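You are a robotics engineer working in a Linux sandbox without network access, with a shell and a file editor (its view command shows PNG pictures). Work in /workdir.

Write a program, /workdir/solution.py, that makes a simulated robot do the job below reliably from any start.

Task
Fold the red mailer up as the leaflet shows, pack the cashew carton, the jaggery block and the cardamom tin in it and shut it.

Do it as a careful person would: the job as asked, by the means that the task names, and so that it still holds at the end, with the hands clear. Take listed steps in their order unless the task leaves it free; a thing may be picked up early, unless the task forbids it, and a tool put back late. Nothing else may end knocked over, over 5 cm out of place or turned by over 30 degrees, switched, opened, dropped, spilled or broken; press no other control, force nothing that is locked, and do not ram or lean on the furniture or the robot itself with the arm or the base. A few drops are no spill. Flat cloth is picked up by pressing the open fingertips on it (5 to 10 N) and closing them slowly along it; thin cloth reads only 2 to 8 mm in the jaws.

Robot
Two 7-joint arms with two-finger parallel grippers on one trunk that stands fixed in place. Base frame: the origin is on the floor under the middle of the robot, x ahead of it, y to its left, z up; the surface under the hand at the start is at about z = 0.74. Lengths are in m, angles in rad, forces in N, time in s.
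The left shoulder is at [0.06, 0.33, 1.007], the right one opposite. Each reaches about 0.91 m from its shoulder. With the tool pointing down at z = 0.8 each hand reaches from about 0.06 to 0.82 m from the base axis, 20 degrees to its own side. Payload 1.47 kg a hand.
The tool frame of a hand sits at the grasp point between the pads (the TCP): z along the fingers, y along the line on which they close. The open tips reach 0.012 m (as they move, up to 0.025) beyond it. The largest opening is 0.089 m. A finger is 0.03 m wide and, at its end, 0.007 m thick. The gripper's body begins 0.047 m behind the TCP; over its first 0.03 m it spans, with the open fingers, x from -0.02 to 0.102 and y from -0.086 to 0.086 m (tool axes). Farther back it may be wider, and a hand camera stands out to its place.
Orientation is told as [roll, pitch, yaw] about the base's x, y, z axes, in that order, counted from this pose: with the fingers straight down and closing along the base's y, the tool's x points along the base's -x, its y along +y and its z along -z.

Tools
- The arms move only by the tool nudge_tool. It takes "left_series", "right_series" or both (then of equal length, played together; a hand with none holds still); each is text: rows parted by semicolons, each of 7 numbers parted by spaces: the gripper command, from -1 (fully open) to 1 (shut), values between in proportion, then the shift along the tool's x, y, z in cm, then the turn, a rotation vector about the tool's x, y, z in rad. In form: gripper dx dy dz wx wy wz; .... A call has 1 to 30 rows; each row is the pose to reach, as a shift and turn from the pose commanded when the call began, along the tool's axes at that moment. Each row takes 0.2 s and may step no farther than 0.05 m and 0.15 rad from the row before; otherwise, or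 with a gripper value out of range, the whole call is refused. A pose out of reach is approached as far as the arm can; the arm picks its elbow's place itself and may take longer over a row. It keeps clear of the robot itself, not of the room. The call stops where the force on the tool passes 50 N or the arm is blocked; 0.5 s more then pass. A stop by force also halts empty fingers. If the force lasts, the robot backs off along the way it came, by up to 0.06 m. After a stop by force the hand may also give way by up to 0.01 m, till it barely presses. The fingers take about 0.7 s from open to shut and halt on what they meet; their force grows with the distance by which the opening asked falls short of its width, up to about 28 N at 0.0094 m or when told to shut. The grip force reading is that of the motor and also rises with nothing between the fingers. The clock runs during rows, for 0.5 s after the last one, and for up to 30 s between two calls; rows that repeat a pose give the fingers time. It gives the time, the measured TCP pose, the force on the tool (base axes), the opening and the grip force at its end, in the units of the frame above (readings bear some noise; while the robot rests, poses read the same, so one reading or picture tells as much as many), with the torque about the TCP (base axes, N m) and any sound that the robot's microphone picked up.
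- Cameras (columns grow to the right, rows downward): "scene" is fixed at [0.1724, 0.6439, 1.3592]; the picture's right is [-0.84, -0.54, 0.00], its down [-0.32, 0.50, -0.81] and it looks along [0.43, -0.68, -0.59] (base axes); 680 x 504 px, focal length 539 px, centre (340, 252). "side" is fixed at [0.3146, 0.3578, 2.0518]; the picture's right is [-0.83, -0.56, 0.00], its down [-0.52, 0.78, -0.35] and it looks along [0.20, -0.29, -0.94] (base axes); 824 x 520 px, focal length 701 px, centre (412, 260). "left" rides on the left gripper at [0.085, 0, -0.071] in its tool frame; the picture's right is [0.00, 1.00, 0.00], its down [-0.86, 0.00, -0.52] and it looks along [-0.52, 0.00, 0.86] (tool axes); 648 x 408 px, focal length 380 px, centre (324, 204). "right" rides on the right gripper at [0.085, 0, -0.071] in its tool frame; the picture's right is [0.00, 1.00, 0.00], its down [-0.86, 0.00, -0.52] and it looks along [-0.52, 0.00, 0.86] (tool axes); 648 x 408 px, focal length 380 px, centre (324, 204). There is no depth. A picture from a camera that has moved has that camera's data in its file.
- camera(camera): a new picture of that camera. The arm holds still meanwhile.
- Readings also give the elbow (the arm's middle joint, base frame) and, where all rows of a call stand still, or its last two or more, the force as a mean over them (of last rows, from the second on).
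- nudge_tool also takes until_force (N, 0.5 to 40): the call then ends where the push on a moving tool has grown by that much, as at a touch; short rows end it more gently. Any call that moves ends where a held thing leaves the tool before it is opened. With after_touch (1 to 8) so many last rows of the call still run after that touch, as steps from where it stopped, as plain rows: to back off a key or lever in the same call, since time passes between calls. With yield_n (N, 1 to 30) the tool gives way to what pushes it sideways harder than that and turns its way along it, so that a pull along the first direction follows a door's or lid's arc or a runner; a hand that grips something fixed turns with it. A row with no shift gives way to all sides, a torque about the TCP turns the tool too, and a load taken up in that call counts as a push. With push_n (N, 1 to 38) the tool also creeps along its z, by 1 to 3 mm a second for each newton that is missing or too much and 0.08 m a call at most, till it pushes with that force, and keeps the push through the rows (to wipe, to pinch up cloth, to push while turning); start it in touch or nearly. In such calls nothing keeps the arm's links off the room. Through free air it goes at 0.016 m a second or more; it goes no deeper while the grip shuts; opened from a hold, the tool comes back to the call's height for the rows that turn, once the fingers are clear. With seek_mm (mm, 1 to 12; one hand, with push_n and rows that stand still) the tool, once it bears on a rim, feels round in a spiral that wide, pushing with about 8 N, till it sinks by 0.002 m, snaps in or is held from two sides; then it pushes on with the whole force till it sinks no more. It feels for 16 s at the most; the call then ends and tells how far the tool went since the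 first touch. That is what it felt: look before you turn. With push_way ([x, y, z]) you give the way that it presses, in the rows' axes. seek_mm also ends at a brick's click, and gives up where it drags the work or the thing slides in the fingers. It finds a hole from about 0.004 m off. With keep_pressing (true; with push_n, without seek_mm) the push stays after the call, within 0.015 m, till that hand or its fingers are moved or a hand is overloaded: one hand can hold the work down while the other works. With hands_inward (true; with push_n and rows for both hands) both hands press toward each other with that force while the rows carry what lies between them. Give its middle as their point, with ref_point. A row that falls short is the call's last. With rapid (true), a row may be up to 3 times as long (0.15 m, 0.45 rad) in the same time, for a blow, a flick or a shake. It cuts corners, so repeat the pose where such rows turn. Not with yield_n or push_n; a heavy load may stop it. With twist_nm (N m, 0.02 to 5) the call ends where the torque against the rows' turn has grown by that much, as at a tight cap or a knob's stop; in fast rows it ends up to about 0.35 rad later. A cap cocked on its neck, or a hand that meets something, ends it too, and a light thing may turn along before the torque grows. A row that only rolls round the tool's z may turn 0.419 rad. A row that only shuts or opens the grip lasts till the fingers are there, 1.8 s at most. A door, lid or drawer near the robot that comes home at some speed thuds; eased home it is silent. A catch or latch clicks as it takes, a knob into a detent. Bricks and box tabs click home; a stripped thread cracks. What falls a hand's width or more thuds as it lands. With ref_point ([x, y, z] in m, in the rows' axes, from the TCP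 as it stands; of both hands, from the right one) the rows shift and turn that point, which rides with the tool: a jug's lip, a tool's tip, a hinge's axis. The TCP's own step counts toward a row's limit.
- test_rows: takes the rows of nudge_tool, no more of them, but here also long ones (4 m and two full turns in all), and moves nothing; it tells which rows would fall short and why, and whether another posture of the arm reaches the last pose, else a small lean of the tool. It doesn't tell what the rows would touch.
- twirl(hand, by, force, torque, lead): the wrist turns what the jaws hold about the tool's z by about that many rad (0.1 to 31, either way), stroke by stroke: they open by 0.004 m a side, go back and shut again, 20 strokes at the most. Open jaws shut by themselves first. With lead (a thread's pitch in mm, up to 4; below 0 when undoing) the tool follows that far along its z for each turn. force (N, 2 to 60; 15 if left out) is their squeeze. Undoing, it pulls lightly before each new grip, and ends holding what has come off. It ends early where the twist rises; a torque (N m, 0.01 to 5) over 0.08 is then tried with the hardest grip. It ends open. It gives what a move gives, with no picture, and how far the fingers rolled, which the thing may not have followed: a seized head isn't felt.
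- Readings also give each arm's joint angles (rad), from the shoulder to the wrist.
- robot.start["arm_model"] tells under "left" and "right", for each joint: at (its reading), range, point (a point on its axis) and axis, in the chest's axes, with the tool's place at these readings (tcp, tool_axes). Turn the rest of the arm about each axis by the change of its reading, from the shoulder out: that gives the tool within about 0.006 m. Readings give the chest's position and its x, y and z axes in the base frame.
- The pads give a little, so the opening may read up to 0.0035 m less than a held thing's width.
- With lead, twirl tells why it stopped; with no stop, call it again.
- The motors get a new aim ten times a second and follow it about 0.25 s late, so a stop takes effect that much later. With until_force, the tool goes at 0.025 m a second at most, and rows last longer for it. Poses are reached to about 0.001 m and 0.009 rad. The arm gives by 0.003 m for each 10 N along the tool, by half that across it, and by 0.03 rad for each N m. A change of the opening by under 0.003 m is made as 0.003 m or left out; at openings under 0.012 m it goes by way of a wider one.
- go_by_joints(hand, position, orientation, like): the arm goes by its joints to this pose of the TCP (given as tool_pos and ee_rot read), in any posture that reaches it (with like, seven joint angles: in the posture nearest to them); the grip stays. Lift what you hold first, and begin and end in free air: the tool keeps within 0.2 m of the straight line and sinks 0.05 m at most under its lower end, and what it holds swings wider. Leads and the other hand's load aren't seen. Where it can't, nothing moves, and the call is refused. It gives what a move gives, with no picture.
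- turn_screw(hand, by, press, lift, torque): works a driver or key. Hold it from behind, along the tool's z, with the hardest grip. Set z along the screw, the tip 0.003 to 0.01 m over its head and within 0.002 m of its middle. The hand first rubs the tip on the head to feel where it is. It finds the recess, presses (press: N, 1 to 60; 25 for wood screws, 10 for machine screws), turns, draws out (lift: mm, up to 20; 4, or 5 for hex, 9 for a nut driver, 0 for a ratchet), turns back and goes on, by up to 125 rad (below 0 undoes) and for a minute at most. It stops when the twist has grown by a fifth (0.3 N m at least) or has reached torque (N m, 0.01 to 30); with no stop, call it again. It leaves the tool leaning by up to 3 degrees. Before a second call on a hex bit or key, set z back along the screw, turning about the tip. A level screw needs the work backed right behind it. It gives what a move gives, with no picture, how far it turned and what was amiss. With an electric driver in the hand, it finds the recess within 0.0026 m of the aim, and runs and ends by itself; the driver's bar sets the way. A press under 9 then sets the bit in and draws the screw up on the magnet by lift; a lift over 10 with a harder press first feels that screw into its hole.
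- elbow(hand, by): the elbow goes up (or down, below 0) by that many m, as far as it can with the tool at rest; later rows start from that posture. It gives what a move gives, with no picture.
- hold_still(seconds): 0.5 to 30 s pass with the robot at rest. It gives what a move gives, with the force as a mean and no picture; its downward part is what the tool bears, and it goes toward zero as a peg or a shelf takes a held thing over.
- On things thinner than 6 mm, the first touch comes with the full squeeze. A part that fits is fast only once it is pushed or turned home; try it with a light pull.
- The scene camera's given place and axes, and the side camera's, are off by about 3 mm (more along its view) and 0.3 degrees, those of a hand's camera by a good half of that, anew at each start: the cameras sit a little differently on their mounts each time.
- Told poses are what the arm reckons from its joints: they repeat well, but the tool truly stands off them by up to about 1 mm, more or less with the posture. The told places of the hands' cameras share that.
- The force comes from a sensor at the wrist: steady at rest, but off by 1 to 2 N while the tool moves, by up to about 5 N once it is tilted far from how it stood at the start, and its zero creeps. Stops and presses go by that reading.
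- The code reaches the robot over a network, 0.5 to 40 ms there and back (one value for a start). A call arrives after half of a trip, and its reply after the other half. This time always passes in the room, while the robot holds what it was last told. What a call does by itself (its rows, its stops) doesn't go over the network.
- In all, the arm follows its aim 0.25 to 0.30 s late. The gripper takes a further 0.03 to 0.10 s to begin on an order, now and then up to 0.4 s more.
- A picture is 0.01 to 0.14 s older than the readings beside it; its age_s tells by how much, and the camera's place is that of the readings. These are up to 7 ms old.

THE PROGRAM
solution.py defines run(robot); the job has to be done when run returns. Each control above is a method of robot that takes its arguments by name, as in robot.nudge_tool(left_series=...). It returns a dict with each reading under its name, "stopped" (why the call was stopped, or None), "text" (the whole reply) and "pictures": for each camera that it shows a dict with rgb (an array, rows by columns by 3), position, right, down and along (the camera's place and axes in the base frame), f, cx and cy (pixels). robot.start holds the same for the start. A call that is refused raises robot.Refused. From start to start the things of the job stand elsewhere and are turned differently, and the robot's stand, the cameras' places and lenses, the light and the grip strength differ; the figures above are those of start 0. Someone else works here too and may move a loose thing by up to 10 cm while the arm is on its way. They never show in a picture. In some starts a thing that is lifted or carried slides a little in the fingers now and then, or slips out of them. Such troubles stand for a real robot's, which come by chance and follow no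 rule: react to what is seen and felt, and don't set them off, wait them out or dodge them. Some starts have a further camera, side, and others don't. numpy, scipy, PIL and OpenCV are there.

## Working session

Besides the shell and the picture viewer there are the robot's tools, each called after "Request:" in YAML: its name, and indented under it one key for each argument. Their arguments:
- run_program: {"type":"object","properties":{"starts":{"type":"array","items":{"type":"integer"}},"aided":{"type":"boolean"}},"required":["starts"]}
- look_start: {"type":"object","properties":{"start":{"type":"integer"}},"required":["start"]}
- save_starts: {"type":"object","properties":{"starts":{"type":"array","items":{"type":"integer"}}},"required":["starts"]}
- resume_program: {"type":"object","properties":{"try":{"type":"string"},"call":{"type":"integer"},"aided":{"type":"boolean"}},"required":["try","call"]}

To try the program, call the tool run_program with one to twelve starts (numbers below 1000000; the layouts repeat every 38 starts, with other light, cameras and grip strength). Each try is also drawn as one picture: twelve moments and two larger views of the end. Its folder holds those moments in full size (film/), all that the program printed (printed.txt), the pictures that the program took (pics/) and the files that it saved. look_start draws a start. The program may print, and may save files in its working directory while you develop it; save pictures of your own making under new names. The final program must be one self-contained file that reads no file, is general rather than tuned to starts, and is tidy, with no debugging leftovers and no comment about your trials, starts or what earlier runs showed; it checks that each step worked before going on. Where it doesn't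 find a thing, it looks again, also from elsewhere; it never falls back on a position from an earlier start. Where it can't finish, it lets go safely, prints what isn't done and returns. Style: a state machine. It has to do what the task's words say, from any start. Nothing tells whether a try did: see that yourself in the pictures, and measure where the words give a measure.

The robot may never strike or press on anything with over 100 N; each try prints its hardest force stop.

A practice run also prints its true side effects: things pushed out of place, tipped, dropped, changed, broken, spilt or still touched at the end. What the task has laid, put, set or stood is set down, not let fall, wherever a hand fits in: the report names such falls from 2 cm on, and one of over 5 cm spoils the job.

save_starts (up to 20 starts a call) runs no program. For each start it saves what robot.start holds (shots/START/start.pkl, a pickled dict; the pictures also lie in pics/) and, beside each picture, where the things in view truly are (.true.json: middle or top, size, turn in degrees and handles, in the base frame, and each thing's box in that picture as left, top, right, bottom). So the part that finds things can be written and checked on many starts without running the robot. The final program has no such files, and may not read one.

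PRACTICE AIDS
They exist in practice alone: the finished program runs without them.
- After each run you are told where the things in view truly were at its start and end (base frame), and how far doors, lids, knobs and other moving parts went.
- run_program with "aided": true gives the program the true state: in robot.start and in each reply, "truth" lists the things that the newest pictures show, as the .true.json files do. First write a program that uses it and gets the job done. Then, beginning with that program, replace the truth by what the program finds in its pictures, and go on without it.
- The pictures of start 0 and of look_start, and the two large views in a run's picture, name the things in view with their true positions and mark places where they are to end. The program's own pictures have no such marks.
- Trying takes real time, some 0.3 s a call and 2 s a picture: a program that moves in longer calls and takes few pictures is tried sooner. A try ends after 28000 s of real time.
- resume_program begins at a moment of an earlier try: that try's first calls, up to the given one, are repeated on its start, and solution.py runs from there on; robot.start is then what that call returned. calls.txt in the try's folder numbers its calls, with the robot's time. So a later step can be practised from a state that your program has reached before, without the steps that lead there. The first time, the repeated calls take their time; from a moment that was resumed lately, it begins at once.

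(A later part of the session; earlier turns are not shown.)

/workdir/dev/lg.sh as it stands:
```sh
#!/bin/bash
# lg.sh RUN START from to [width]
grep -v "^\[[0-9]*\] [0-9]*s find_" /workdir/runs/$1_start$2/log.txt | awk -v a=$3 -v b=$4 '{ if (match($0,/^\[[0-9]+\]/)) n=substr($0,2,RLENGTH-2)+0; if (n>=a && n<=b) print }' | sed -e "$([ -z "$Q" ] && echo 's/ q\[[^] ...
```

Request:
resume_program:
  try: "065_start280"
  call: 245
  aided: true

```text
start 280: the program ran to its end; ended at 594 s after 42 calls; force stops 0; side effects: none; picture: runs/068_start280/film.png
truly, at the start (base frame, m): red mailer middle [0.511, 0.086, 0.741], turned -98.0 degrees; cashew carton middle [0.608, -0.342, 0.758], turned -81.0 degrees; red mailer inside top [0.515, 0.085, 0.743], turned -98.0 degrees; jaggery block middle [0.515, -0.361, 0.758], turned -74.0 degrees; cardamom tin middle [0.701, -0.322, 0.758], turned -78.0 degrees; red mailer front wall middle [0.419, 0.099, 0.741], turned to 0.0 degrees (shut 90.0, open 0.0); red mailer left front ear middle [0.437, 0.214, 0.741], turned to -0.0 degrees (shut 90.0, open 0.0); red mailer right front ear middle [0.403, -0.016, 0.741], turned to -0.0 degrees (shut 90.0, open 0.0); red mailer left outer wall middle [0.53, 0.212, 0.741], turned to -0.0 degrees (shut 90.0, open 0.0); red mailer right outer wall middle [0.492, -0.04, 0.741], turned to -0.0 degrees (shut 90.0, open 0.0); red mailer back wall middle [0.603, 0.072, 0.741], turned to -0.0 degrees (shut 90.0, open 0.0); red mailer left wall top middle [0.535, 0.249, 0.741], turned to 0.0 degrees (shut 90.0, open 0.0); red mailer right wall top middle [0.487, -0.077, 0.741], turned to 0.0 degrees (shut 90.0, open 0.0); red mailer left back ear middle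 [0.619, 0.187, 0.741], turned to 0.0 degrees (shut 90.0, open 0.0); red mailer right back ear middle [0.585, -0.043, 0.741], turned to 0.0 degrees (shut 90.0, open 0.0); goods board middle [0.608, -0.342, 0.744], turned -78.0 degrees
truly, at the end (base frame, m): red mailer middle [0.509, 0.111, 0.741], turned -91.0 degrees; cashew carton middle [0.608, -0.342, 0.758], turned -81.0 degrees; red mailer inside top [0.513, 0.111, 0.743], turned -91.0 degrees; jaggery block middle [0.515, -0.361, 0.758], turned -74.0 degrees; cardamom tin middle [0.701, -0.322, 0.758], turned -78.0 degrees; red mailer left lid wing middle [0.574, 0.217, 0.867], turned to -0.1 degrees (shut 90.0, open 0.0); red mailer left front ear middle [0.48, 0.203, 0.774], turned to 87.3 degrees (shut 90.0, open 0.0); red mailer left back ear middle [0.545, 0.204, 0.774], turned to 80.5 degrees (shut 90.0, open 0.0); red mailer lid middle [0.571, 0.109, 0.867], turned to -2.9 degrees (shut 90.0, open 0.0); red mailer tuck flap middle [0.576, 0.109, 0.954], turned to -0.5 degrees (shut 90.0, open 0.0); red mailer left outer wall middle [0.512, 0.238, 0.742], turned to 0.5 degrees (shut 90.0, open 0.0); red mailer left wall top middle [0.513, 0.276, 0.742], turned to -0.0 degrees (shut 90.0, open 0.0); red mailer right lid wing middle [0.569, 0.002, 0.867], turned to -0.1 degrees (shut 90.0, open 0.0); red mailer left inner wall middle [0.514, 0.312, 0.742], turned to -0.0 degrees (shut 90.0, open 0.0); red mailer right wall top middle [0.507, 0.021, 0.81], turned to 90.0 degrees (shut 90.0, open 0.0); red mailer front wall middle [0.451, 0.112, 0.775], turned to 90.9 degrees (shut 90.0, open 0.0)
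truly, parts that move: red mailer front wall turns from 90 (shut) to 0 (open) degrees: 0 at the start, 0 to 92.3 on the way, 90.9 at the end; red mailer left front ear turns from 90 (shut) to 0 (open) degrees: -0 at the start, -0 to 91.4 on the way, 87.3 at the end; red mailer right front ear turns from 90 (shut) to 0 (open) degrees: -0 at the start, -0 to 96.3 on the way, 89.5 at the end; red mailer left outer wall turns from 90 (shut) to 0 (open) degrees: -0 at the start, -0 to 1.1 on the way, 0.5 at the end; red mailer right outer wall turns from 90 (shut) to 0 (open) degrees: -0 at the start, -0 to 90.5 on the way, 89.6 at the end; red mailer back wall turns from 90 (shut) to 0 (open) degrees: -0 at the start, -0 to 91.6 on the way, 90.1 at the end; red mailer left wall top turns from 90 (shut) to 0 (open) degrees: 0 at the start, 0 to 0 on the way, -0 at the end; red mailer right wall top turns from 90 (shut) to 0 (open) degrees: 0 at the start, -1.9 to 91.1 on the way, 90 at the end
The mailer is folded, packed and shut.
end F=91 B=90 lfe=87 lbe=80 lO=0 lT=-0 lI=-0 rfe=90 rT=90 rI=89 rO=90 rbe=90 rW=-0 L=-3 lW=-0 K=-0
```

```bash
cd /workdir && Q=1 dev/lg.sh 068 280 256 276 200 | sed 's/<close_right_wall//'
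```

```text
[256] 537s roll_wall r[225.7 1. 140.8][15 40 -6] F[-0.4 -0.3 0.7] w59.2 q[-1.3 0.6 1.5 2.4 0.2 0.4 -2.8] m[0 1 0]
[257] 539s roll_wall r[225.8 1.1 54.5][15 40 -6] F[0.1 -0.2 0.9] w59.2 q[-1. 0.8 1.2 2.4 -0.2 0.2 -2.7] m[0 1 0]
[258] 540s roll_wall r[151.3 1.8 55.2][0 40 -6] F[0.1 0.4 1.5] w59.5 q[-0.8 0.8 1.1 2.4 -0.3 0.1 -2.7] m[0 1 0] rI=86 rO=49
[259] 542s roll_wall r[126.5 2.1 65.3][0 40 -6] F[0.4 -0.5 1.4] w59.5 q[-0.7 0.8 1.1 2.3 -0.3 0.1 -2.7] m[0 1 0] rO=63
[260] 542s roll_wall r[107. 1.7 70.2][0 40 -6] F[0.6 -0.5 1.1] w59.5 q[-0.7 0.8 1.1 2.3 -0.3 0.1 -2.6] m[0 1 0] rO=69
[261] 543s roll_wall r[86.9 2.3 76.1][0 40 -6] F[0.6 -0.2 1.] w59.5 q[-0.6 0.8 1.1 2.3 -0.3 0.1 -2.6] m[0 1 0] rI=82 rO=74
[262] 545s roll_wall r[81.8 6.6 68.7][0 20 -13] F[0.2 0.3 1.] w59.5 q[-0.1 0.4 0.7 2.2 -0.4 0.2 -2.3] m[0 1 0] rT=5 rI=99
[263] 546s roll_wall r[74.7 12.6 65.2][0 1 -20] F[-2.4 -2.1 5.4] w60.0 q[0.4 0.4 0.3 2. -0.7 0.6 -1.9] m[0 2 0] rI=108 rO=82 rbe=96
[264] 558s draw<roll_wall l[90.5 0.8 57.4][270 0 0] F[0.3 0.2 5.5] w25.5 q[-0. 0.2 0.3 2.2 -0.1 0.7 1.9] m[0 2 0] B=88 rI=112 rO=79 rbe=88
[265] 559s push<draw l[90.6 1.1 56.7][270 0 0] F[0.6 -0.3 7.7] w26.5 q[-0. 0.2 0.3 2.2 -0.1 0.7 1.9] m[0 2 0]
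[266] 562s roll_wall r[77.2 13.2 19.9][0 0 -20] F[-3.4 0.4 2.9] w38.7 q[0.5 0.5 0.2 2. -0.8 0.5 -1.8] m[0 2 0] rT=9 rI=141 rO=90
[267] 563s roll_wall r[77.8 13.4 18.8][0 -1 -20] F[-2.7 -1.3 8.3] w34.0 q[0.5 0.5 0.3 2. -0.8 0.5 -1.8] m[0 2 0] rT=14
[268] 564s roll_wall r[82. 13.3 18.7][0 -1 -20] F[-1.1 -2. 8.9] w25.5 q[0.5 0.5 0.2 2. -0.8 0.5 -1.8] m[0 2 0] rT=29 rI=133
[269] 566s roll_wall r[87.8 13.5 17.4][0 0 -20] F[-2.8 -0.8 6.6] w14.0 q[0.5 0.5 0.2 2. -0.8 0.5 -1.8] m[0 2 0] rT=48 rI=127
[270] 567s roll_wall r[90. 13.6 17.][0 0 -20] F[-1.3 -1.2 6.6] w9.2 q[0.5 0.5 0.2 2. -0.8 0.5 -1.8] m[0 2 0] rT=57 rI=122
[271] 569s press<press_tabs r[90.1 13.7 16.4][0 0 -20] F[0.3 -1. 18.4] w9.5 q[0.5 0.5 0.2 2. -0.8 0.5 -1.8] m[0 2 0] rT=60 rI=119
[272] 571s press<press_tabs r[90. 13.6 15.3][0 0 -20] F[0.6 -1.9 25.3] w9.2 q[0.5 0.5 0.2 2. -0.8 0.5 -1.8] m[0 2 0] rT=67 rI=113
[273] 572s press<press_tabs r[89.9 16.1 17.1][1 0 -23] F[-0.6 3.2 32.6] w10.0 q[0.5 0.5 0.2 2. -0.9 0.4 -1.7] m[0 2 0] rT=70 rI=109
[274] 575s press<press_tabs r[89.5 8.3 10.8][0 0 -15] F[1.1 -0.9 34.4] w9.5 q[0.4 0.5 0.3 2. -0.7 0.5 -1.9] m[0 2 0]
[275] 578s press<press_tabs r[90.4 13.6 14.4][0 0 -21] F[-0.9 -1. 4.5] w9.5 q[0.5 0.5 0.2 2. -0.8 0.5 -1.7] !!heard: click, click LEFTTOOL m[0 1 0] rT=89 rI=91
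[276] 578s press<press_tabs r[90.3 16.3 15.9][1 0 -23] F[1.2 -2.9 36.9] w9.2 q[0.5 0.5 0.2 2. -0.9 0.4 -1.7] m[0 1 0]
```

```bash
cd /workdir && python3 dev/mk.py && wc -l solution.py && cat dev/mk.py && ls runs | tail -5
```

```text
1537 lines
1647 solution.py
# usage: mk.py [final] [true] [stop=STATE] [from=runs/NNN/stateN.pkl]
import sys,os,re,glob
os.chdir('/workdir')
A=dict((a.split('=')+[1])[:2] for a in sys.argv[1:])
src=''.join(open(f).read() for f in sorted(glob.glob('src/*.py')))
out=src if 'final' not in A else ''.join(l for l in src.splitlines(True) if '#DEV' not in l)
if 'final' not in A:
    kept=open(A['from'],'rb').read() if 'from' in A else None
    n0=int(re.findall(r'state(\d+)',A['from'])[0]) if kept else 0
    n0=int(A.get('n0',n0))
    out+=f"\nN0={n0}; TRUE={'true' in A}; STOP={A.get('stop')!r}; KEPT={kept!r}\nSOURCE={' '.join(re.findall('''return '[a-z_]+' '''.strip(),src))!r}\n"+open('dev/aid.py').read()+(open(A['exp']).read() if 'exp' in A else '')
open('solution.py','w').write(out); compile(out,'s','exec'); print(len(src.splitlines()),'lines')
065_start440
065_start82
066_start280
067_start280
068_start280
```

Request:
run_program:
  starts: [321,280,23,25,26,27,28,29,31,33,35,36]
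  aided: true

```text
start 321: the program ran to its end; ended at 761 s after 400 calls; force stops 0; side effects: none; picture: runs/069_start321/film.png
truly, at the start (base frame, m): red mailer middle [0.52, 0.193, 0.741], turned -111.0 degrees; cashew carton middle [0.608, -0.226, 0.758], turned -97.0 degrees; red mailer inside top [0.523, 0.192, 0.743], turned -111.0 degrees; jaggery block middle [0.513, -0.219, 0.758], turned -90.0 degrees; cardamom tin middle [0.703, -0.234, 0.758], turned -94.0 degrees; red mailer right front ear middle [0.393, 0.117, 0.741], turned to -0.0 degrees (shut 90.0, open 0.0); red mailer right outer wall middle [0.474, 0.074, 0.741], turned to -0.0 degrees (shut 90.0, open 0.0); red mailer front wall middle [0.433, 0.226, 0.741], turned to 0.0 degrees (shut 90.0, open 0.0); red mailer right wall top middle [0.461, 0.039, 0.741], turned to 0.0 degrees (shut 90.0, open 0.0); red mailer right inner wall middle [0.448, 0.005, 0.741], turned to 0.0 degrees (shut 90.0, open 0.0); red mailer right back ear middle [0.564, 0.052, 0.741], turned to 0.0 degrees (shut 90.0, open 0.0); red mailer back wall middle [0.607, 0.16, 0.741], turned to -0.0 degrees (shut 90.0, open 0.0); red mailer left front ear middle [0.475, 0.334, 0.741], turned to -0.0 degrees (shut 90.0, open 0.0); red mailer left outer wall middle [0.565, 0.312, 0.741], turned to -0.0 degrees (shut 90.0, open 0.0); goods board middle [0.608, -0.226, 0.744], turned -94.0 degrees; red mailer right lid wing middle [0.654, 0.027, 0.741], turned to 0.0 degrees (shut 90.0, open 0.0)
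truly, at the end (base frame, m): red mailer middle [0.551, 0.082, 0.741], turned -86.0 degrees; red mailer left wall top middle [0.545, 0.172, 0.81], turned to 85.4 degrees (shut 90.0, open 0.0); red mailer left lid wing middle [0.546, 0.164, 0.782], turned to 89.1 degrees (shut 90.0, open 0.0); red mailer left outer wall middle [0.545, 0.175, 0.776], turned to 89.6 degrees (shut 90.0, open 0.0); red mailer left inner wall middle [0.545, 0.168, 0.777], turned to 94.0 degrees (shut 90.0, open 0.0); red mailer left front ear middle [0.512, 0.169, 0.775], turned to 89.5 degrees (shut 90.0, open 0.0); red mailer right wall top middle [0.557, -0.008, 0.81], turned to 87.9 degrees (shut 90.0, open 0.0); red mailer lid middle [0.551, 0.082, 0.807], turned to 91.2 degrees (shut 90.0, open 0.0); red mailer right front ear middle [0.524, -0.011, 0.775], turned to 89.5 degrees (shut 90.0, open 0.0); red mailer right lid wing middle [0.558, -0.001, 0.782], turned to 89.1 degrees (shut 90.0, open 0.0); red mailer right inner wall middle [0.557, -0.005, 0.776], turned to 91.5 degrees (shut 90.0, open 0.0); red mailer right outer wall middle [0.557, -0.012, 0.776], turned to 89.6 degrees (shut 90.0, open 0.0); red mailer tuck flap middle [0.495, 0.078, 0.774], turned to 88.5 degrees (shut 90.0, open 0.0); red mailer front wall middle [0.492, 0.077, 0.775], turned to 89.2 degrees (shut 90.0, open 0.0); red mailer back wall middle [0.609, 0.086, 0.776], turned to 91.1 degrees (shut 90.0, open 0.0); goods board middle [0.608, -0.226, 0.744], turned -94.0 degrees
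truly, parts that move: red mailer right front ear turns from 90 (shut) to 0 (open) degrees: -0 at the start, -4.9 to 152.9 on the way, 89.5 at the end; red mailer right outer wall turns from 90 (shut) to 0 (open) degrees: -0 at the start, -0.3 to 90.5 on the way, 89.6 at the end; red mailer front wall turns from 90 (shut) to 0 (open) degrees: 0 at the start, 0 to 137.2 on the way, 89.2 at the end; red mailer right wall top turns from 90 (shut) to 0 (open) degrees: 0 at the start, -2.5 to 91.9 on the way, 87.9 at the end; red mailer right inner wall turns from 90 (shut) to 0 (open) degrees: 0 at the start, 0 to 140.1 on the way, 91.5 at the end; red mailer right back ear turns from 90 (shut) to 0 (open) degrees: 0 at the start, -7.3 to 148.6 on the way, 89.5 at the end; red mailer back wall turns from 90 (shut) to 0 (open) degrees: -0 at the start, -0 to 91.1 on the way, 91.1 at the end; red mailer left front ear turns from 90 (shut) to 0 (open) degrees: -0 at the start, -4.9 to 152.7 on the way, 89.5 at the end
The mailer is folded, packed and shut.
end F=89 B=91 lfe=90 lO=90 lT=85 rfe=90 rbe=90 rO=90 rT=88 rI=92 rW=89 L=91 lbe=90 lI=94 lW=89 K=88

start 280: the program ran to its end; ended at 711 s after 382 calls; force stops 0; side effects: none; picture: runs/069_start280/film.png
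truly, at the start (base frame, m): red mailer middle [0.511, 0.086, 0.741], turned -98.0 degrees; cashew carton middle [0.608, -0.342, 0.758], turned -81.0 degrees; red mailer inside top [0.515, 0.085, 0.743], turned -98.0 degrees; jaggery block middle [0.515, -0.361, 0.758], turned -74.0 degrees; cardamom tin middle [0.701, -0.322, 0.758], turned -78.0 degrees; red mailer front wall middle [0.419, 0.099, 0.741], turned to 0.0 degrees (shut 90.0, open 0.0); red mailer left front ear middle [0.437, 0.214, 0.741], turned to -0.0 degrees (shut 90.0, open 0.0); red mailer right front ear middle [0.403, -0.016, 0.741], turned to -0.0 degrees (shut 90.0, open 0.0); red mailer left outer wall middle [0.53, 0.212, 0.741], turned to -0.0 degrees (shut 90.0, open 0.0); red mailer right outer wall middle [0.492, -0.04, 0.741], turned to -0.0 degrees (shut 90.0, open 0.0); red mailer back wall middle [0.603, 0.072, 0.741], turned to -0.0 degrees (shut 90.0, open 0.0); red mailer left wall top middle [0.535, 0.249, 0.741], turned to 0.0 degrees (shut 90.0, open 0.0); red mailer right wall top middle [0.487, -0.077, 0.741], turned to 0.0 degrees (shut 90.0, open 0.0); red mailer left back ear middle [0.619, 0.187, 0.741], turned to 0.0 degrees (shut 90.0, open 0.0); red mailer right back ear middle [0.585, -0.043, 0.741], turned to 0.0 degrees (shut 90.0, open 0.0); goods board middle [0.608, -0.342, 0.744], turned -78.0 degrees
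truly, at the end (base frame, m): red mailer middle [0.544, 0.078, 0.741], turned -89.0 degrees; red mailer left wall top middle [0.542, 0.168, 0.81], turned to 86.4 degrees (shut 90.0, open 0.0); red mailer left lid wing middle [0.543, 0.16, 0.782], turned to 89.1 degrees (shut 90.0, open 0.0); red mailer left outer wall middle [0.542, 0.172, 0.776], turned to 89.6 degrees (shut 90.0, open 0.0); red mailer left inner wall middle [0.542, 0.164, 0.776], turned to 92.9 degrees (shut 90.0, open 0.0); red mailer right wall top middle [0.547, -0.012, 0.81], turned to 80.0 degrees (shut 90.0, open 0.0); red mailer lid middle [0.544, 0.078, 0.807], turned to 91.2 degrees (shut 90.0, open 0.0); red mailer right lid wing middle [0.547, -0.004, 0.782], turned to 89.1 degrees (shut 90.0, open 0.0); red mailer right front ear middle [0.514, -0.013, 0.775], turned to 89.5 degrees (shut 90.0, open 0.0); red mailer right inner wall middle [0.546, -0.008, 0.777], turned to 99.3 degrees (shut 90.0, open 0.0); red mailer right outer wall middle [0.547, -0.015, 0.776], turned to 89.7 degrees (shut 90.0, open 0.0); red mailer tuck flap middle [0.488, 0.077, 0.774], turned to 88.5 degrees (shut 90.0, open 0.0); red mailer front wall middle [0.485, 0.076, 0.775], turned to 89.2 degrees (shut 90.0, open 0.0); red mailer back wall middle [0.603, 0.08, 0.776], turned to 91.1 degrees (shut 90.0, open 0.0); blue napkin middle [0.742, 0.469, 0.754], its own corners [[0.764, 0.5, 0.741], [0.817, 0.448, 0.742], [0.79, 0.417, 0.749], [0.65, 0.552, 0.741]], 33% lying open; goods board middle [0.608, -0.342, 0.744], turned -78.0 degrees
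truly, parts that move: red mailer front wall turns from 90 (shut) to 0 (open) degrees: 0 at the start, 0 to 137.7 on the way, 89.2 at the end; red mailer left front ear turns from 90 (shut) to 0 (open) degrees: -0 at the start, -5.8 to 153.5 on the way, 89.5 at the end; red mailer right front ear turns from 90 (shut) to 0 (open) degrees: -0 at the start, -5.8 to 152.2 on the way, 89.5 at the end; red mailer left outer wall turns from 90 (shut) to 0 (open) degrees: -0 at the start, -0 to 90.4 on the way, 89.6 at the end; red mailer right outer wall turns from 90 (shut) to 0 (open) degrees: -0 at the start, -0 to 90.4 on the way, 89.7 at the end; red mailer back wall turns from 90 (shut) to 0 (open) degrees: -0 at the start, -0 to 91.1 on the way, 91.1 at the end; red mailer left wall top turns from 90 (shut) to 0 (open) degrees: 0 at the start, -2.7 to 87.8 on the way, 86.4 at the end; red mailer right wall top turns from 90 (shut) to 0 (open) degrees: 0 at the start, -2.7 to 84.4 on the way, 80 at the end
The mailer is folded, packed and shut.
end F=89 B=91 lfe=90 lbe=90 lO=90 lT=86 lI=93 rfe=90 rT=80 rI=99 rO=90 rbe=90 rW=89 L=91 K=88 lW=89

start 23: the program ran to its end; ended at 818 s after 429 calls; force stops 1, the hardest at 50 N; side effects: none; picture: runs/069_start23/film.png
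truly, at the start (base frame, m): red mailer middle [0.5, 0.143, 0.741], turned -86.0 degrees; cashew carton middle [0.589, -0.324, 0.758], turned 89.0 degrees; red mailer inside top [0.504, 0.144, 0.743], turned -86.0 degrees; jaggery block middle [0.684, -0.321, 0.758], turned 96.0 degrees; cardamom tin middle [0.494, -0.327, 0.758], turned 92.0 degrees; red mailer front wall middle [0.408, 0.137, 0.741], turned to 0.0 degrees (shut 90.0, open 0.0); goods board middle [0.589, -0.324, 0.744], turned 92.0 degrees; red mailer left front ear middle [0.401, 0.253, 0.741], turned to -0.0 degrees (shut 90.0, open 0.0); red mailer right front ear middle [0.417, 0.021, 0.741], turned to -0.0 degrees (shut 90.0, open 0.0); red mailer left outer wall middle [0.492, 0.271, 0.741], turned to -0.0 degrees (shut 90.0, open 0.0); red mailer right outer wall middle [0.509, 0.016, 0.741], turned to -0.0 degrees (shut 90.0, open 0.0); red mailer back wall middle [0.593, 0.15, 0.741], turned to -0.0 degrees (shut 90.0, open 0.0); red mailer left wall top middle [0.489, 0.308, 0.741], turned to 0.0 degrees (shut 90.0, open 0.0); red mailer right wall top middle [0.512, -0.021, 0.741], turned to 0.0 degrees (shut 90.0, open 0.0); red mailer left back ear middle [0.584, 0.266, 0.741], turned to 0.0 degrees (shut 90.0, open 0.0); red mailer right back ear middle [0.6, 0.034, 0.741], turned to 0.0 degrees (shut 90.0, open 0.0)
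truly, at the end (base frame, m): red mailer middle [0.556, 0.08, 0.741], turned -86.0 degrees; red mailer left wall top middle [0.55, 0.17, 0.81], turned to 84.8 degrees (shut 90.0, open 0.0); red mailer left lid wing middle [0.551, 0.162, 0.782], turned to 89.1 degrees (shut 90.0, open 0.0); red mailer left outer wall middle [0.55, 0.173, 0.776], turned to 89.6 degrees (shut 90.0, open 0.0); red mailer left inner wall middle [0.55, 0.166, 0.777], turned to 94.6 degrees (shut 90.0, open 0.0); red mailer right wall top middle [0.561, -0.01, 0.81], turned to 87.1 degrees (shut 90.0, open 0.0); red mailer lid middle [0.556, 0.08, 0.807], turned to 91.2 degrees (shut 90.0, open 0.0); red mailer right front ear middle [0.528, -0.012, 0.775], turned to 89.5 degrees (shut 90.0, open 0.0); red mailer right lid wing middle [0.562, -0.002, 0.782], turned to 89.1 degrees (shut 90.0, open 0.0); red mailer tuck flap middle [0.499, 0.077, 0.774], turned to 88.4 degrees (shut 90.0, open 0.0); red mailer front wall middle [0.496, 0.076, 0.775], turned to 89.2 degrees (shut 90.0, open 0.0); red mailer right inner wall middle [0.561, -0.006, 0.776], turned to 92.3 degrees (shut 90.0, open 0.0); red mailer right outer wall middle [0.561, -0.013, 0.776], turned to 89.6 degrees (shut 90.0, open 0.0); red mailer back wall middle [0.614, 0.084, 0.776], turned to 91.1 degrees (shut 90.0, open 0.0); blue napkin middle [0.742, 0.469, 0.754], its own corners [[0.764, 0.5, 0.741], [0.817, 0.448, 0.742], [0.79, 0.417, 0.749], [0.65, 0.552, 0.741]], 33% lying open; goods board middle [0.589, -0.324, 0.744], turned 92.0 degrees
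truly, parts that move: red mailer front wall turns from 90 (shut) to 0 (open) degrees: 0 at the start, 0 to 137.8 on the way, 89.2 at the end; red mailer left front ear turns from 90 (shut) to 0 (open) degrees: -0 at the start, -6 to 153.7 on the way, 89.5 at the end; red mailer right front ear turns from 90 (shut) to 0 (open) degrees: -0 at the start, -6 to 154.2 on the way, 89.5 at the end; red mailer left outer wall turns from 90 (shut) to 0 (open) degrees: -0 at the start, -0 to 90.4 on the way, 89.6 at the end; red mailer right outer wall turns from 90 (shut) to 0 (open) degrees: -0 at the start, -0 to 90.5 on the way, 89.6 at the end; red mailer back wall turns from 90 (shut) to 0 (open) degrees: -0 at the start, -0 to 91.1 on the way, 91.1 at the end; red mailer left wall top turns from 90 (shut) to 0 (open) degrees: 0 at the start, -2.8 to 86 on the way, 84.8 at the end; red mailer right wall top turns from 90 (shut) to 0 (open) degrees: 0 at the start, -2.6 to 91.3 on the way, 87.1 at the end
raise_front: stopped in row 5 (right hand): the force on the tool passed its limit at 50 N (the readings are from after the stop); the commanded pose is now the measured one
The mailer is folded, packed and shut.
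end F=89 B=91 lfe=90 lbe=90 lO=90 lT=85 lI=95 rfe=90 rO=90 rI=92 rT=87 L=91 rbe=90 rW=89 K=88 lW=89

start 25: the program ran to its end; ended at 760 s after 395 calls; force stops 0; side effects: none; picture: runs/069_start25/film.png
truly, at the start (base frame, m): red mailer middle [0.456, 0.084, 0.741], turned -87.0 degrees; cashew carton middle [0.602, -0.29, 0.758], turned 120.0 degrees; red mailer inside top [0.46, 0.085, 0.743], turned -87.0 degrees; jaggery block middle [0.682, -0.239, 0.758], turned 127.0 degrees; cardamom tin middle [0.522, -0.342, 0.758], turned 123.0 degrees; goods board middle [0.602, -0.29, 0.744], turned 123.0 degrees; red mailer front wall middle [0.364, 0.079, 0.741], turned to 0.0 degrees (shut 90.0, open 0.0); red mailer right front ear middle [0.371, -0.037, 0.741], turned to -0.0 degrees (shut 90.0, open 0.0); red mailer right inner wall middle [0.468, -0.117, 0.741], turned to 0.0 degrees (shut 90.0, open 0.0); red mailer right outer wall middle [0.463, -0.043, 0.741], turned to -0.0 degrees (shut 90.0, open 0.0); red mailer left front ear middle [0.358, 0.195, 0.741], turned to -0.0 degrees (shut 90.0, open 0.0); red mailer right wall top middle [0.466, -0.08, 0.741], turned to 0.0 degrees (shut 90.0, open 0.0); red mailer back wall middle [0.549, 0.09, 0.741], turned to -0.0 degrees (shut 90.0, open 0.0); red mailer left outer wall middle [0.449, 0.212, 0.741], turned to -0.0 degrees (shut 90.0, open 0.0); red mailer right back ear middle [0.554, -0.026, 0.741], turned to 0.0 degrees (shut 90.0, open 0.0); red mailer left wall top middle [0.447, 0.249, 0.741], turned to 0.0 degrees (shut 90.0, open 0.0)
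truly, at the end (base frame, m): red mailer middle [0.546, 0.079, 0.741], turned -88.0 degrees; red mailer left wall top middle [0.543, 0.169, 0.81], turned to 84.2 degrees (shut 90.0, open 0.0); red mailer left lid wing middle [0.544, 0.161, 0.782], turned to 89.1 degrees (shut 90.0, open 0.0); red mailer left outer wall middle [0.542, 0.172, 0.776], turned to 89.6 degrees (shut 90.0, open 0.0); red mailer left inner wall middle [0.543, 0.165, 0.777], turned to 95.2 degrees (shut 90.0, open 0.0); red mailer left front ear middle [0.51, 0.168, 0.775], turned to 89.5 degrees (shut 90.0, open 0.0); red mailer right wall top middle [0.55, -0.011, 0.81], turned to 86.2 degrees (shut 90.0, open 0.0); red mailer lid middle [0.547, 0.079, 0.807], turned to 91.2 degrees (shut 90.0, open 0.0); red mailer right front ear middle [0.517, -0.013, 0.775], turned to 89.5 degrees (shut 90.0, open 0.0); red mailer right lid wing middle [0.551, -0.003, 0.782], turned to 89.1 degrees (shut 90.0, open 0.0); red mailer right inner wall middle [0.55, -0.007, 0.776], turned to 93.2 degrees (shut 90.0, open 0.0); red mailer right outer wall middle [0.55, -0.015, 0.776], turned to 89.6 degrees (shut 90.0, open 0.0); red mailer back wall middle [0.605, 0.081, 0.776], turned to 91.1 degrees (shut 90.0, open 0.0); red mailer tuck flap middle [0.49, 0.076, 0.774], turned to 88.5 degrees (shut 90.0, open 0.0); red mailer front wall middle [0.487, 0.076, 0.775], turned to 89.2 degrees (shut 90.0, open 0.0); goods board middle [0.602, -0.29, 0.744], turned 123.0 degrees
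truly, parts that move: red mailer front wall turns from 90 (shut) to 0 (open) degrees: 0 at the start, 0 to 138.1 on the way, 89.2 at the end; red mailer right front ear turns from 90 (shut) to 0 (open) degrees: -0 at the start, -6.5 to 151.6 on the way, 89.5 at the end; red mailer right inner wall turns from 90 (shut) to 0 (open) degrees: 0 at the start, 0 to 140.7 on the way, 93.2 at the end; red mailer right outer wall turns from 90 (shut) to 0 (open) degrees: -0 at the start, -0.3 to 90.4 on the way, 89.6 at the end; red mailer left front ear turns from 90 (shut) to 0 (open) degrees: -0 at the start, -6.5 to 153.5 on the way, 89.5 at the end; red mailer right wall top turns from 90 (shut) to 0 (open) degrees: 0 at the start, -2.7 to 90.4 on the way, 86.2 at the end; red mailer back wall turns from 90 (shut) to 0 (open) degrees: -0 at the start, -0 to 91.1 on the way, 91.1 at the end; red mailer left outer wall turns from 90 (shut) to 0 (open) degrees: -0 at the start, -0 to 90.5 on the way, 89.6 at the end
The mailer is folded, packed and shut.
end F=89 B=91 lfe=90 lbe=90 lO=90 lT=84 lI=95 rfe=90 rT=86 rI=93 rO=90 L=91 rbe=90 rW=89 K=88 lW=89

start 26: the program ran to its end; ended at 782 s after 406 calls; force stops 0; side effects: none; picture: runs/069_start26/film.png
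truly, at the start (base frame, m): red mailer middle [0.506, 0.094, 0.741], turned -58.0 degrees; cashew carton middle [0.5, -0.273, 0.758], turned -113.0 degrees; red mailer inside top [0.51, 0.096, 0.743], turned -58.0 degrees; jaggery block middle [0.411, -0.241, 0.758], turned -106.0 degrees; cardamom tin middle [0.59, -0.306, 0.758], turned -110.0 degrees; goods board middle [0.5, -0.273, 0.744], turned -110.0 degrees; red mailer front wall middle [0.428, 0.045, 0.741], turned to 0.0 degrees (shut 90.0, open 0.0); red mailer left front ear middle [0.367, 0.144, 0.741], turned to -0.0 degrees (shut 90.0, open 0.0); red mailer left outer wall middle [0.439, 0.202, 0.741], turned to -0.0 degrees (shut 90.0, open 0.0); red mailer right front ear middle [0.49, -0.053, 0.741], turned to -0.0 degrees (shut 90.0, open 0.0); red mailer left wall top middle [0.419, 0.234, 0.741], turned to 0.0 degrees (shut 90.0, open 0.0); red mailer right outer wall middle [0.574, -0.014, 0.741], turned to -0.0 degrees (shut 90.0, open 0.0); red mailer left inner wall middle [0.399, 0.265, 0.741], turned to 0.0 degrees (shut 90.0, open 0.0); red mailer back wall middle [0.585, 0.143, 0.741], turned to -0.0 degrees (shut 90.0, open 0.0); red mailer left back ear middle [0.522, 0.241, 0.741], turned to 0.0 degrees (shut 90.0, open 0.0); red mailer right wall top middle [0.594, -0.046, 0.741], turned to 0.0 degrees (shut 90.0, open 0.0)
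truly, at the end (base frame, m): red mailer middle [0.55, 0.079, 0.741], turned -87.0 degrees; red mailer left wall top middle [0.545, 0.169, 0.81], turned to 85.6 degrees (shut 90.0, open 0.0); red mailer left lid wing middle [0.546, 0.161, 0.782], turned to 89.1 degrees (shut 90.0, open 0.0); red mailer left outer wall middle [0.544, 0.172, 0.776], turned to 89.6 degrees (shut 90.0, open 0.0); red mailer left inner wall middle [0.545, 0.165, 0.777], turned to 93.8 degrees (shut 90.0, open 0.0); red mailer left front ear middle [0.512, 0.167, 0.775], turned to 89.5 degrees (shut 90.0, open 0.0); red mailer right wall top middle [0.555, -0.011, 0.81], turned to 85.2 degrees (shut 90.0, open 0.0); red mailer lid middle [0.55, 0.079, 0.807], turned to 91.2 degrees (shut 90.0, open 0.0); red mailer right front ear middle [0.522, -0.013, 0.775], turned to 89.5 degrees (shut 90.0, open 0.0); red mailer right lid wing middle [0.555, -0.003, 0.782], turned to 89.1 degrees (shut 90.0, open 0.0); red mailer right inner wall middle [0.554, -0.007, 0.777], turned to 94.2 degrees (shut 90.0, open 0.0); red mailer right outer wall middle [0.555, -0.014, 0.776], turned to 89.6 degrees (shut 90.0, open 0.0); red mailer back wall middle [0.608, 0.082, 0.776], turned to 91.1 degrees (shut 90.0, open 0.0); red mailer tuck flap middle [0.493, 0.076, 0.774], turned to 88.4 degrees (shut 90.0, open 0.0); red mailer front wall middle [0.49, 0.076, 0.775], turned to 89.1 degrees (shut 90.0, open 0.0); goods board middle [0.5, -0.273, 0.744], turned -110.0 degrees
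truly, parts that move: red mailer front wall turns from 90 (shut) to 0 (open) degrees: 0 at the start, 0 to 138.6 on the way, 89.1 at the end; red mailer left front ear turns from 90 (shut) to 0 (open) degrees: -0 at the start, -7.5 to 152.3 on the way, 89.5 at the end; red mailer left outer wall turns from 90 (shut) to 0 (open) degrees: -0 at the start, -0 to 90.5 on the way, 89.6 at the end; red mailer right front ear turns from 90 (shut) to 0 (open) degrees: -0 at the start, -7.5 to 152.6 on the way, 89.5 at the end; red mailer left wall top turns from 90 (shut) to 0 (open) degrees: 0 at the start, -2.9 to 86.9 on the way, 85.6 at the end; red mailer right outer wall turns from 90 (shut) to 0 (open) degrees: -0 at the start, -0.2 to 90.5 on the way, 89.6 at the end; red mailer left inner wall turns from 90 (shut) to 0 (open) degrees: 0 at the start, 0 to 140.7 on the way, 93.8 at the end; red mailer back wall turns from 90 (shut) to 0 (open) degrees: -0 at the start, -0 to 91.1 on the way, 91.1 at the end
pack: the right hand cannot get there
The mailer is folded, packed and shut.
end F=89 B=91 L=91 lfe=90 lbe=90 lO=90 lT=86 lI=94 lW=89 rfe=90 rI=94 rO=90 rbe=90 rT=85 K=88 rW=89

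start 27: the program ran to its end; ended at 755 s after 404 calls; force stops 0; side effects: none; picture: runs/069_start27/film.png
truly, at the start (base frame, m): red mailer middle [0.513, 0.068, 0.741], turned -95.0 degrees; cashew carton middle [0.553, -0.31, 0.758], turned -65.0 degrees; red mailer inside top [0.517, 0.068, 0.743], turned -95.0 degrees; jaggery block middle [0.469, -0.355, 0.758], turned -58.0 degrees; cardamom tin middle [0.637, -0.265, 0.758], turned -62.0 degrees; red mailer front wall middle [0.42, 0.077, 0.741], turned to 0.0 degrees (shut 90.0, open 0.0); red mailer right front ear middle [0.411, -0.039, 0.741], turned to -0.0 degrees (shut 90.0, open 0.0); red mailer right outer wall middle [0.502, -0.059, 0.741], turned to -0.0 degrees (shut 90.0, open 0.0); red mailer left front ear middle [0.431, 0.192, 0.741], turned to -0.0 degrees (shut 90.0, open 0.0); red mailer back wall middle [0.605, 0.06, 0.741], turned to -0.0 degrees (shut 90.0, open 0.0); red mailer right wall top middle [0.498, -0.096, 0.741], turned to 0.0 degrees (shut 90.0, open 0.0); red mailer left outer wall middle [0.524, 0.195, 0.741], turned to -0.0 degrees (shut 90.0, open 0.0); red mailer right back ear middle [0.594, -0.055, 0.741], turned to 0.0 degrees (shut 90.0, open 0.0); red mailer right inner wall middle [0.495, -0.132, 0.741], turned to 0.0 degrees (shut 90.0, open 0.0); red mailer left wall top middle [0.527, 0.233, 0.741], turned to 0.0 degrees (shut 90.0, open 0.0); red mailer left back ear middle [0.614, 0.176, 0.741], turned to 0.0 degrees (shut 90.0, open 0.0)
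truly, at the end (base frame, m): red mailer middle [0.555, 0.082, 0.741], turned -86.0 degrees; red mailer left wall top middle [0.549, 0.172, 0.81], turned to 83.7 degrees (shut 90.0, open 0.0); red mailer left lid wing middle [0.55, 0.165, 0.782], turned to 89.1 degrees (shut 90.0, open 0.0); red mailer left outer wall middle [0.549, 0.176, 0.776], turned to 89.6 degrees (shut 90.0, open 0.0); red mailer left inner wall middle [0.549, 0.169, 0.777], turned to 95.6 degrees (shut 90.0, open 0.0); red mailer right wall top middle [0.561, -0.008, 0.81], turned to 79.9 degrees (shut 90.0, open 0.0); red mailer lid middle [0.555, 0.082, 0.807], turned to 91.2 degrees (shut 90.0, open 0.0); red mailer right front ear middle [0.528, -0.01, 0.775], turned to 89.5 degrees (shut 90.0, open 0.0); red mailer right lid wing middle [0.562, 0.0, 0.782], turned to 89.1 degrees (shut 90.0, open 0.0); red mailer right inner wall middle [0.561, -0.004, 0.777], turned to 99.4 degrees (shut 90.0, open 0.0); red mailer right outer wall middle [0.562, -0.011, 0.776], turned to 89.7 degrees (shut 90.0, open 0.0); red mailer tuck flap middle [0.499, 0.079, 0.774], turned to 88.5 degrees (shut 90.0, open 0.0); red mailer front wall middle [0.496, 0.078, 0.775], turned to 89.2 degrees (shut 90.0, open 0.0); red mailer back wall middle [0.613, 0.086, 0.776], turned to 91.1 degrees (shut 90.0, open 0.0); blue napkin middle [0.692, 0.469, 0.754], its own corners [[0.714, 0.5, 0.741], [0.767, 0.448, 0.742], [0.74, 0.417, 0.749], [0.6, 0.552, 0.741]], 33% lying open; goods board middle [0.553, -0.31, 0.744], turned -62.0 degrees
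truly, parts that move: red mailer front wall turns from 90 (shut) to 0 (open) degrees: 0 at the start, 0 to 137.8 on the way, 89.2 at the end; red mailer right front ear turns from 90 (shut) to 0 (open) degrees: -0 at the start, -5.9 to 152.8 on the way, 89.5 at the end; red mailer right outer wall turns from 90 (shut) to 0 (open) degrees: -0 at the start, -0 to 90.4 on the way, 89.7 at the end; red mailer left front ear turns from 90 (shut) to 0 (open) degrees: -0 at the start, -5.9 to 153.1 on the way, 89.5 at the end; red mailer back wall turns from 90 (shut) to 0 (open) degrees: -0 at the start, -0 to 91.1 on the way, 91.1 at the end; red mailer right wall top turns from 90 (shut) to 0 (open) degrees: 0 at the start, -2.7 to 84.3 on the way, 79.9 at the end; red mailer left outer wall turns from 90 (shut) to 0 (open) degrees: -0 at the start, -0 to 90.5 on the way, 89.6 at the end; red mailer right back ear turns from 90 (shut) to 0 (open) degrees: 0 at the start, -0.1 to 149.3 on the way, 89.5 at the end
pack: the right hand cannot get there
The mailer is folded, packed and shut.
end F=89 B=91 lfe=90 lbe=90 lO=90 lT=84 lI=96 rfe=90 rT=80 rI=99 rO=90 rbe=90 rW=89 L=91 K=88 lW=89

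start 28: the program ran to its end; ended at 841 s after 461 calls; force stops 0; side effects: none; picture: runs/069_start28/film.png
truly, at the start (base frame, m): red mailer middle [0.506, 0.232, 0.741], turned -78.0 degrees; cashew carton middle [0.567, -0.205, 0.758], turned 126.0 degrees; red mailer inside top [0.51, 0.233, 0.743], turned -78.0 degrees; jaggery block middle [0.641, -0.145, 0.758], turned 133.0 degrees; cardamom tin middle [0.494, -0.264, 0.758], turned 129.0 degrees; red mailer front wall middle [0.415, 0.213, 0.741], turned to 0.0 degrees (shut 90.0, open 0.0); red mailer left front ear middle [0.393, 0.327, 0.741], turned to -0.0 degrees (shut 90.0, open 0.0); red mailer left outer wall middle [0.48, 0.357, 0.741], turned to -0.0 degrees (shut 90.0, open 0.0); goods board middle [0.567, -0.205, 0.744], turned 129.0 degrees; red mailer left wall top middle [0.473, 0.393, 0.741], turned to 0.0 degrees (shut 90.0, open 0.0); red mailer back wall middle [0.598, 0.251, 0.741], turned to -0.0 degrees (shut 90.0, open 0.0); red mailer left back ear middle [0.572, 0.364, 0.741], turned to 0.0 degrees (shut 90.0, open 0.0); red mailer left inner wall middle [0.465, 0.429, 0.741], turned to 0.0 degrees (shut 90.0, open 0.0); red mailer right front ear middle [0.44, 0.1, 0.741], turned to -0.0 degrees (shut 90.0, open 0.0); red mailer right outer wall middle [0.532, 0.107, 0.741], turned to -0.0 degrees (shut 90.0, open 0.0); red mailer right back ear middle [0.62, 0.137, 0.741], turned to 0.0 degrees (shut 90.0, open 0.0)
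truly, at the end (base frame, m): red mailer middle [0.547, 0.155, 0.741], turned -86.0 degrees; red mailer left wall top middle [0.54, 0.245, 0.81], turned to 85.8 degrees (shut 90.0, open 0.0); red mailer left lid wing middle [0.542, 0.237, 0.782], turned to 89.1 degrees (shut 90.0, open 0.0); red mailer left outer wall middle [0.54, 0.249, 0.776], turned to 89.6 degrees (shut 90.0, open 0.0); red mailer left inner wall middle [0.541, 0.241, 0.777], turned to 93.6 degrees (shut 90.0, open 0.0); red mailer right wall top middle [0.553, 0.065, 0.81], turned to 83.6 degrees (shut 90.0, open 0.0); red mailer lid middle [0.547, 0.155, 0.807], turned to 91.2 degrees (shut 90.0, open 0.0); red mailer right lid wing middle [0.554, 0.073, 0.782], turned to 89.1 degrees (shut 90.0, open 0.0); red mailer right front ear middle [0.52, 0.063, 0.775], turned to 89.5 degrees (shut 90.0, open 0.0); red mailer right inner wall middle [0.553, 0.069, 0.777], turned to 95.8 degrees (shut 90.0, open 0.0); red mailer right outer wall middle [0.553, 0.062, 0.776], turned to 89.6 degrees (shut 90.0, open 0.0); red mailer back wall middle [0.605, 0.159, 0.776], turned to 91.1 degrees (shut 90.0, open 0.0); red mailer tuck flap middle [0.491, 0.151, 0.774], turned to 88.5 degrees (shut 90.0, open 0.0); red mailer front wall middle [0.488, 0.151, 0.775], turned to 89.2 degrees (shut 90.0, open 0.0); goods board middle [0.567, -0.205, 0.744], turned 129.0 degrees; blue napkin middle [0.792, 0.619, 0.754], its own corners [[0.814, 0.65, 0.741], [0.867, 0.598, 0.742], [0.84, 0.567, 0.749], [0.7, 0.702, 0.741]], 33% lying open
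truly, parts that move: red mailer front wall turns from 90 (shut) to 0 (open) degrees: 0 at the start, 0 to 138.4 on the way, 89.2 at the end; red mailer left front ear turns from 90 (shut) to 0 (open) degrees: -0 at the start, -7.2 to 152.4 on the way, 89.5 at the end; red mailer left outer wall turns from 90 (shut) to 0 (open) degrees: -0 at the start, -0 to 90.5 on the way, 89.6 at the end; red mailer left wall top turns from 90 (shut) to 0 (open) degrees: 0 at the start, -2.7 to 87.6 on the way, 85.8 at the end; red mailer back wall turns from 90 (shut) to 0 (open) degrees: -0 at the start, -0 to 91.1 on the way, 91.1 at the end; red mailer left back ear turns from 90 (shut) to 0 (open) degrees: 0 at the start, -6.3 to 148.1 on the way, 89.5 at the end; red mailer left inner wall turns from 90 (shut) to 0 (open) degrees: 0 at the start, 0 to 140.8 on the way, 93.6 at the end; red mailer right front ear turns from 90 (shut) to 0 (open) degrees: -0 at the start, -7.2 to 152 on the way, 89.5 at the end
pack: the left hand cannot get there
letting go: the left hand cannot get there
pack: what the hand held slipped out
The mailer is folded, packed and shut.
end F=89 B=91 lfe=90 lO=90 lT=86 rfe=90 rbe=90 rO=90 rT=84 rI=96 L=91 rW=89 lbe=90 lI=94 lW=89 K=88

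start 29: the program ran to its end; ended at 810 s after 415 calls; force stops 0; side effects: none; picture: runs/069_start29/film.png
truly, at the start (base frame, m): red mailer middle [0.503, 0.101, 0.741], turned -62.0 degrees; cashew carton middle [0.587, -0.31, 0.758], turned -10.0 degrees; red mailer inside top [0.507, 0.103, 0.743], turned -62.0 degrees; jaggery block middle [0.576, -0.404, 0.758], turned -3.0 degrees; cardamom tin middle [0.599, -0.215, 0.758], turned -7.0 degrees; red mailer front wall middle [0.421, 0.058, 0.741], turned to 0.0 degrees (shut 90.0, open 0.0); red mailer right front ear middle [0.476, -0.045, 0.741], turned to -0.0 degrees (shut 90.0, open 0.0); red mailer right outer wall middle [0.562, -0.012, 0.741], turned to -0.0 degrees (shut 90.0, open 0.0); red mailer left front ear middle [0.368, 0.161, 0.741], turned to -0.0 degrees (shut 90.0, open 0.0); red mailer back wall middle [0.586, 0.144, 0.741], turned to -0.0 degrees (shut 90.0, open 0.0); red mailer left outer wall middle [0.444, 0.214, 0.741], turned to -0.0 degrees (shut 90.0, open 0.0); red mailer right wall top middle [0.58, -0.045, 0.741], turned to 0.0 degrees (shut 90.0, open 0.0); red mailer right back ear middle [0.638, 0.04, 0.741], turned to 0.0 degrees (shut 90.0, open 0.0); red mailer left wall top middle [0.427, 0.247, 0.741], turned to 0.0 degrees (shut 90.0, open 0.0); red mailer left back ear middle [0.53, 0.246, 0.741], turned to 0.0 degrees (shut 90.0, open 0.0); red mailer right inner wall middle [0.597, -0.078, 0.741], turned to 0.0 degrees (shut 90.0, open 0.0)
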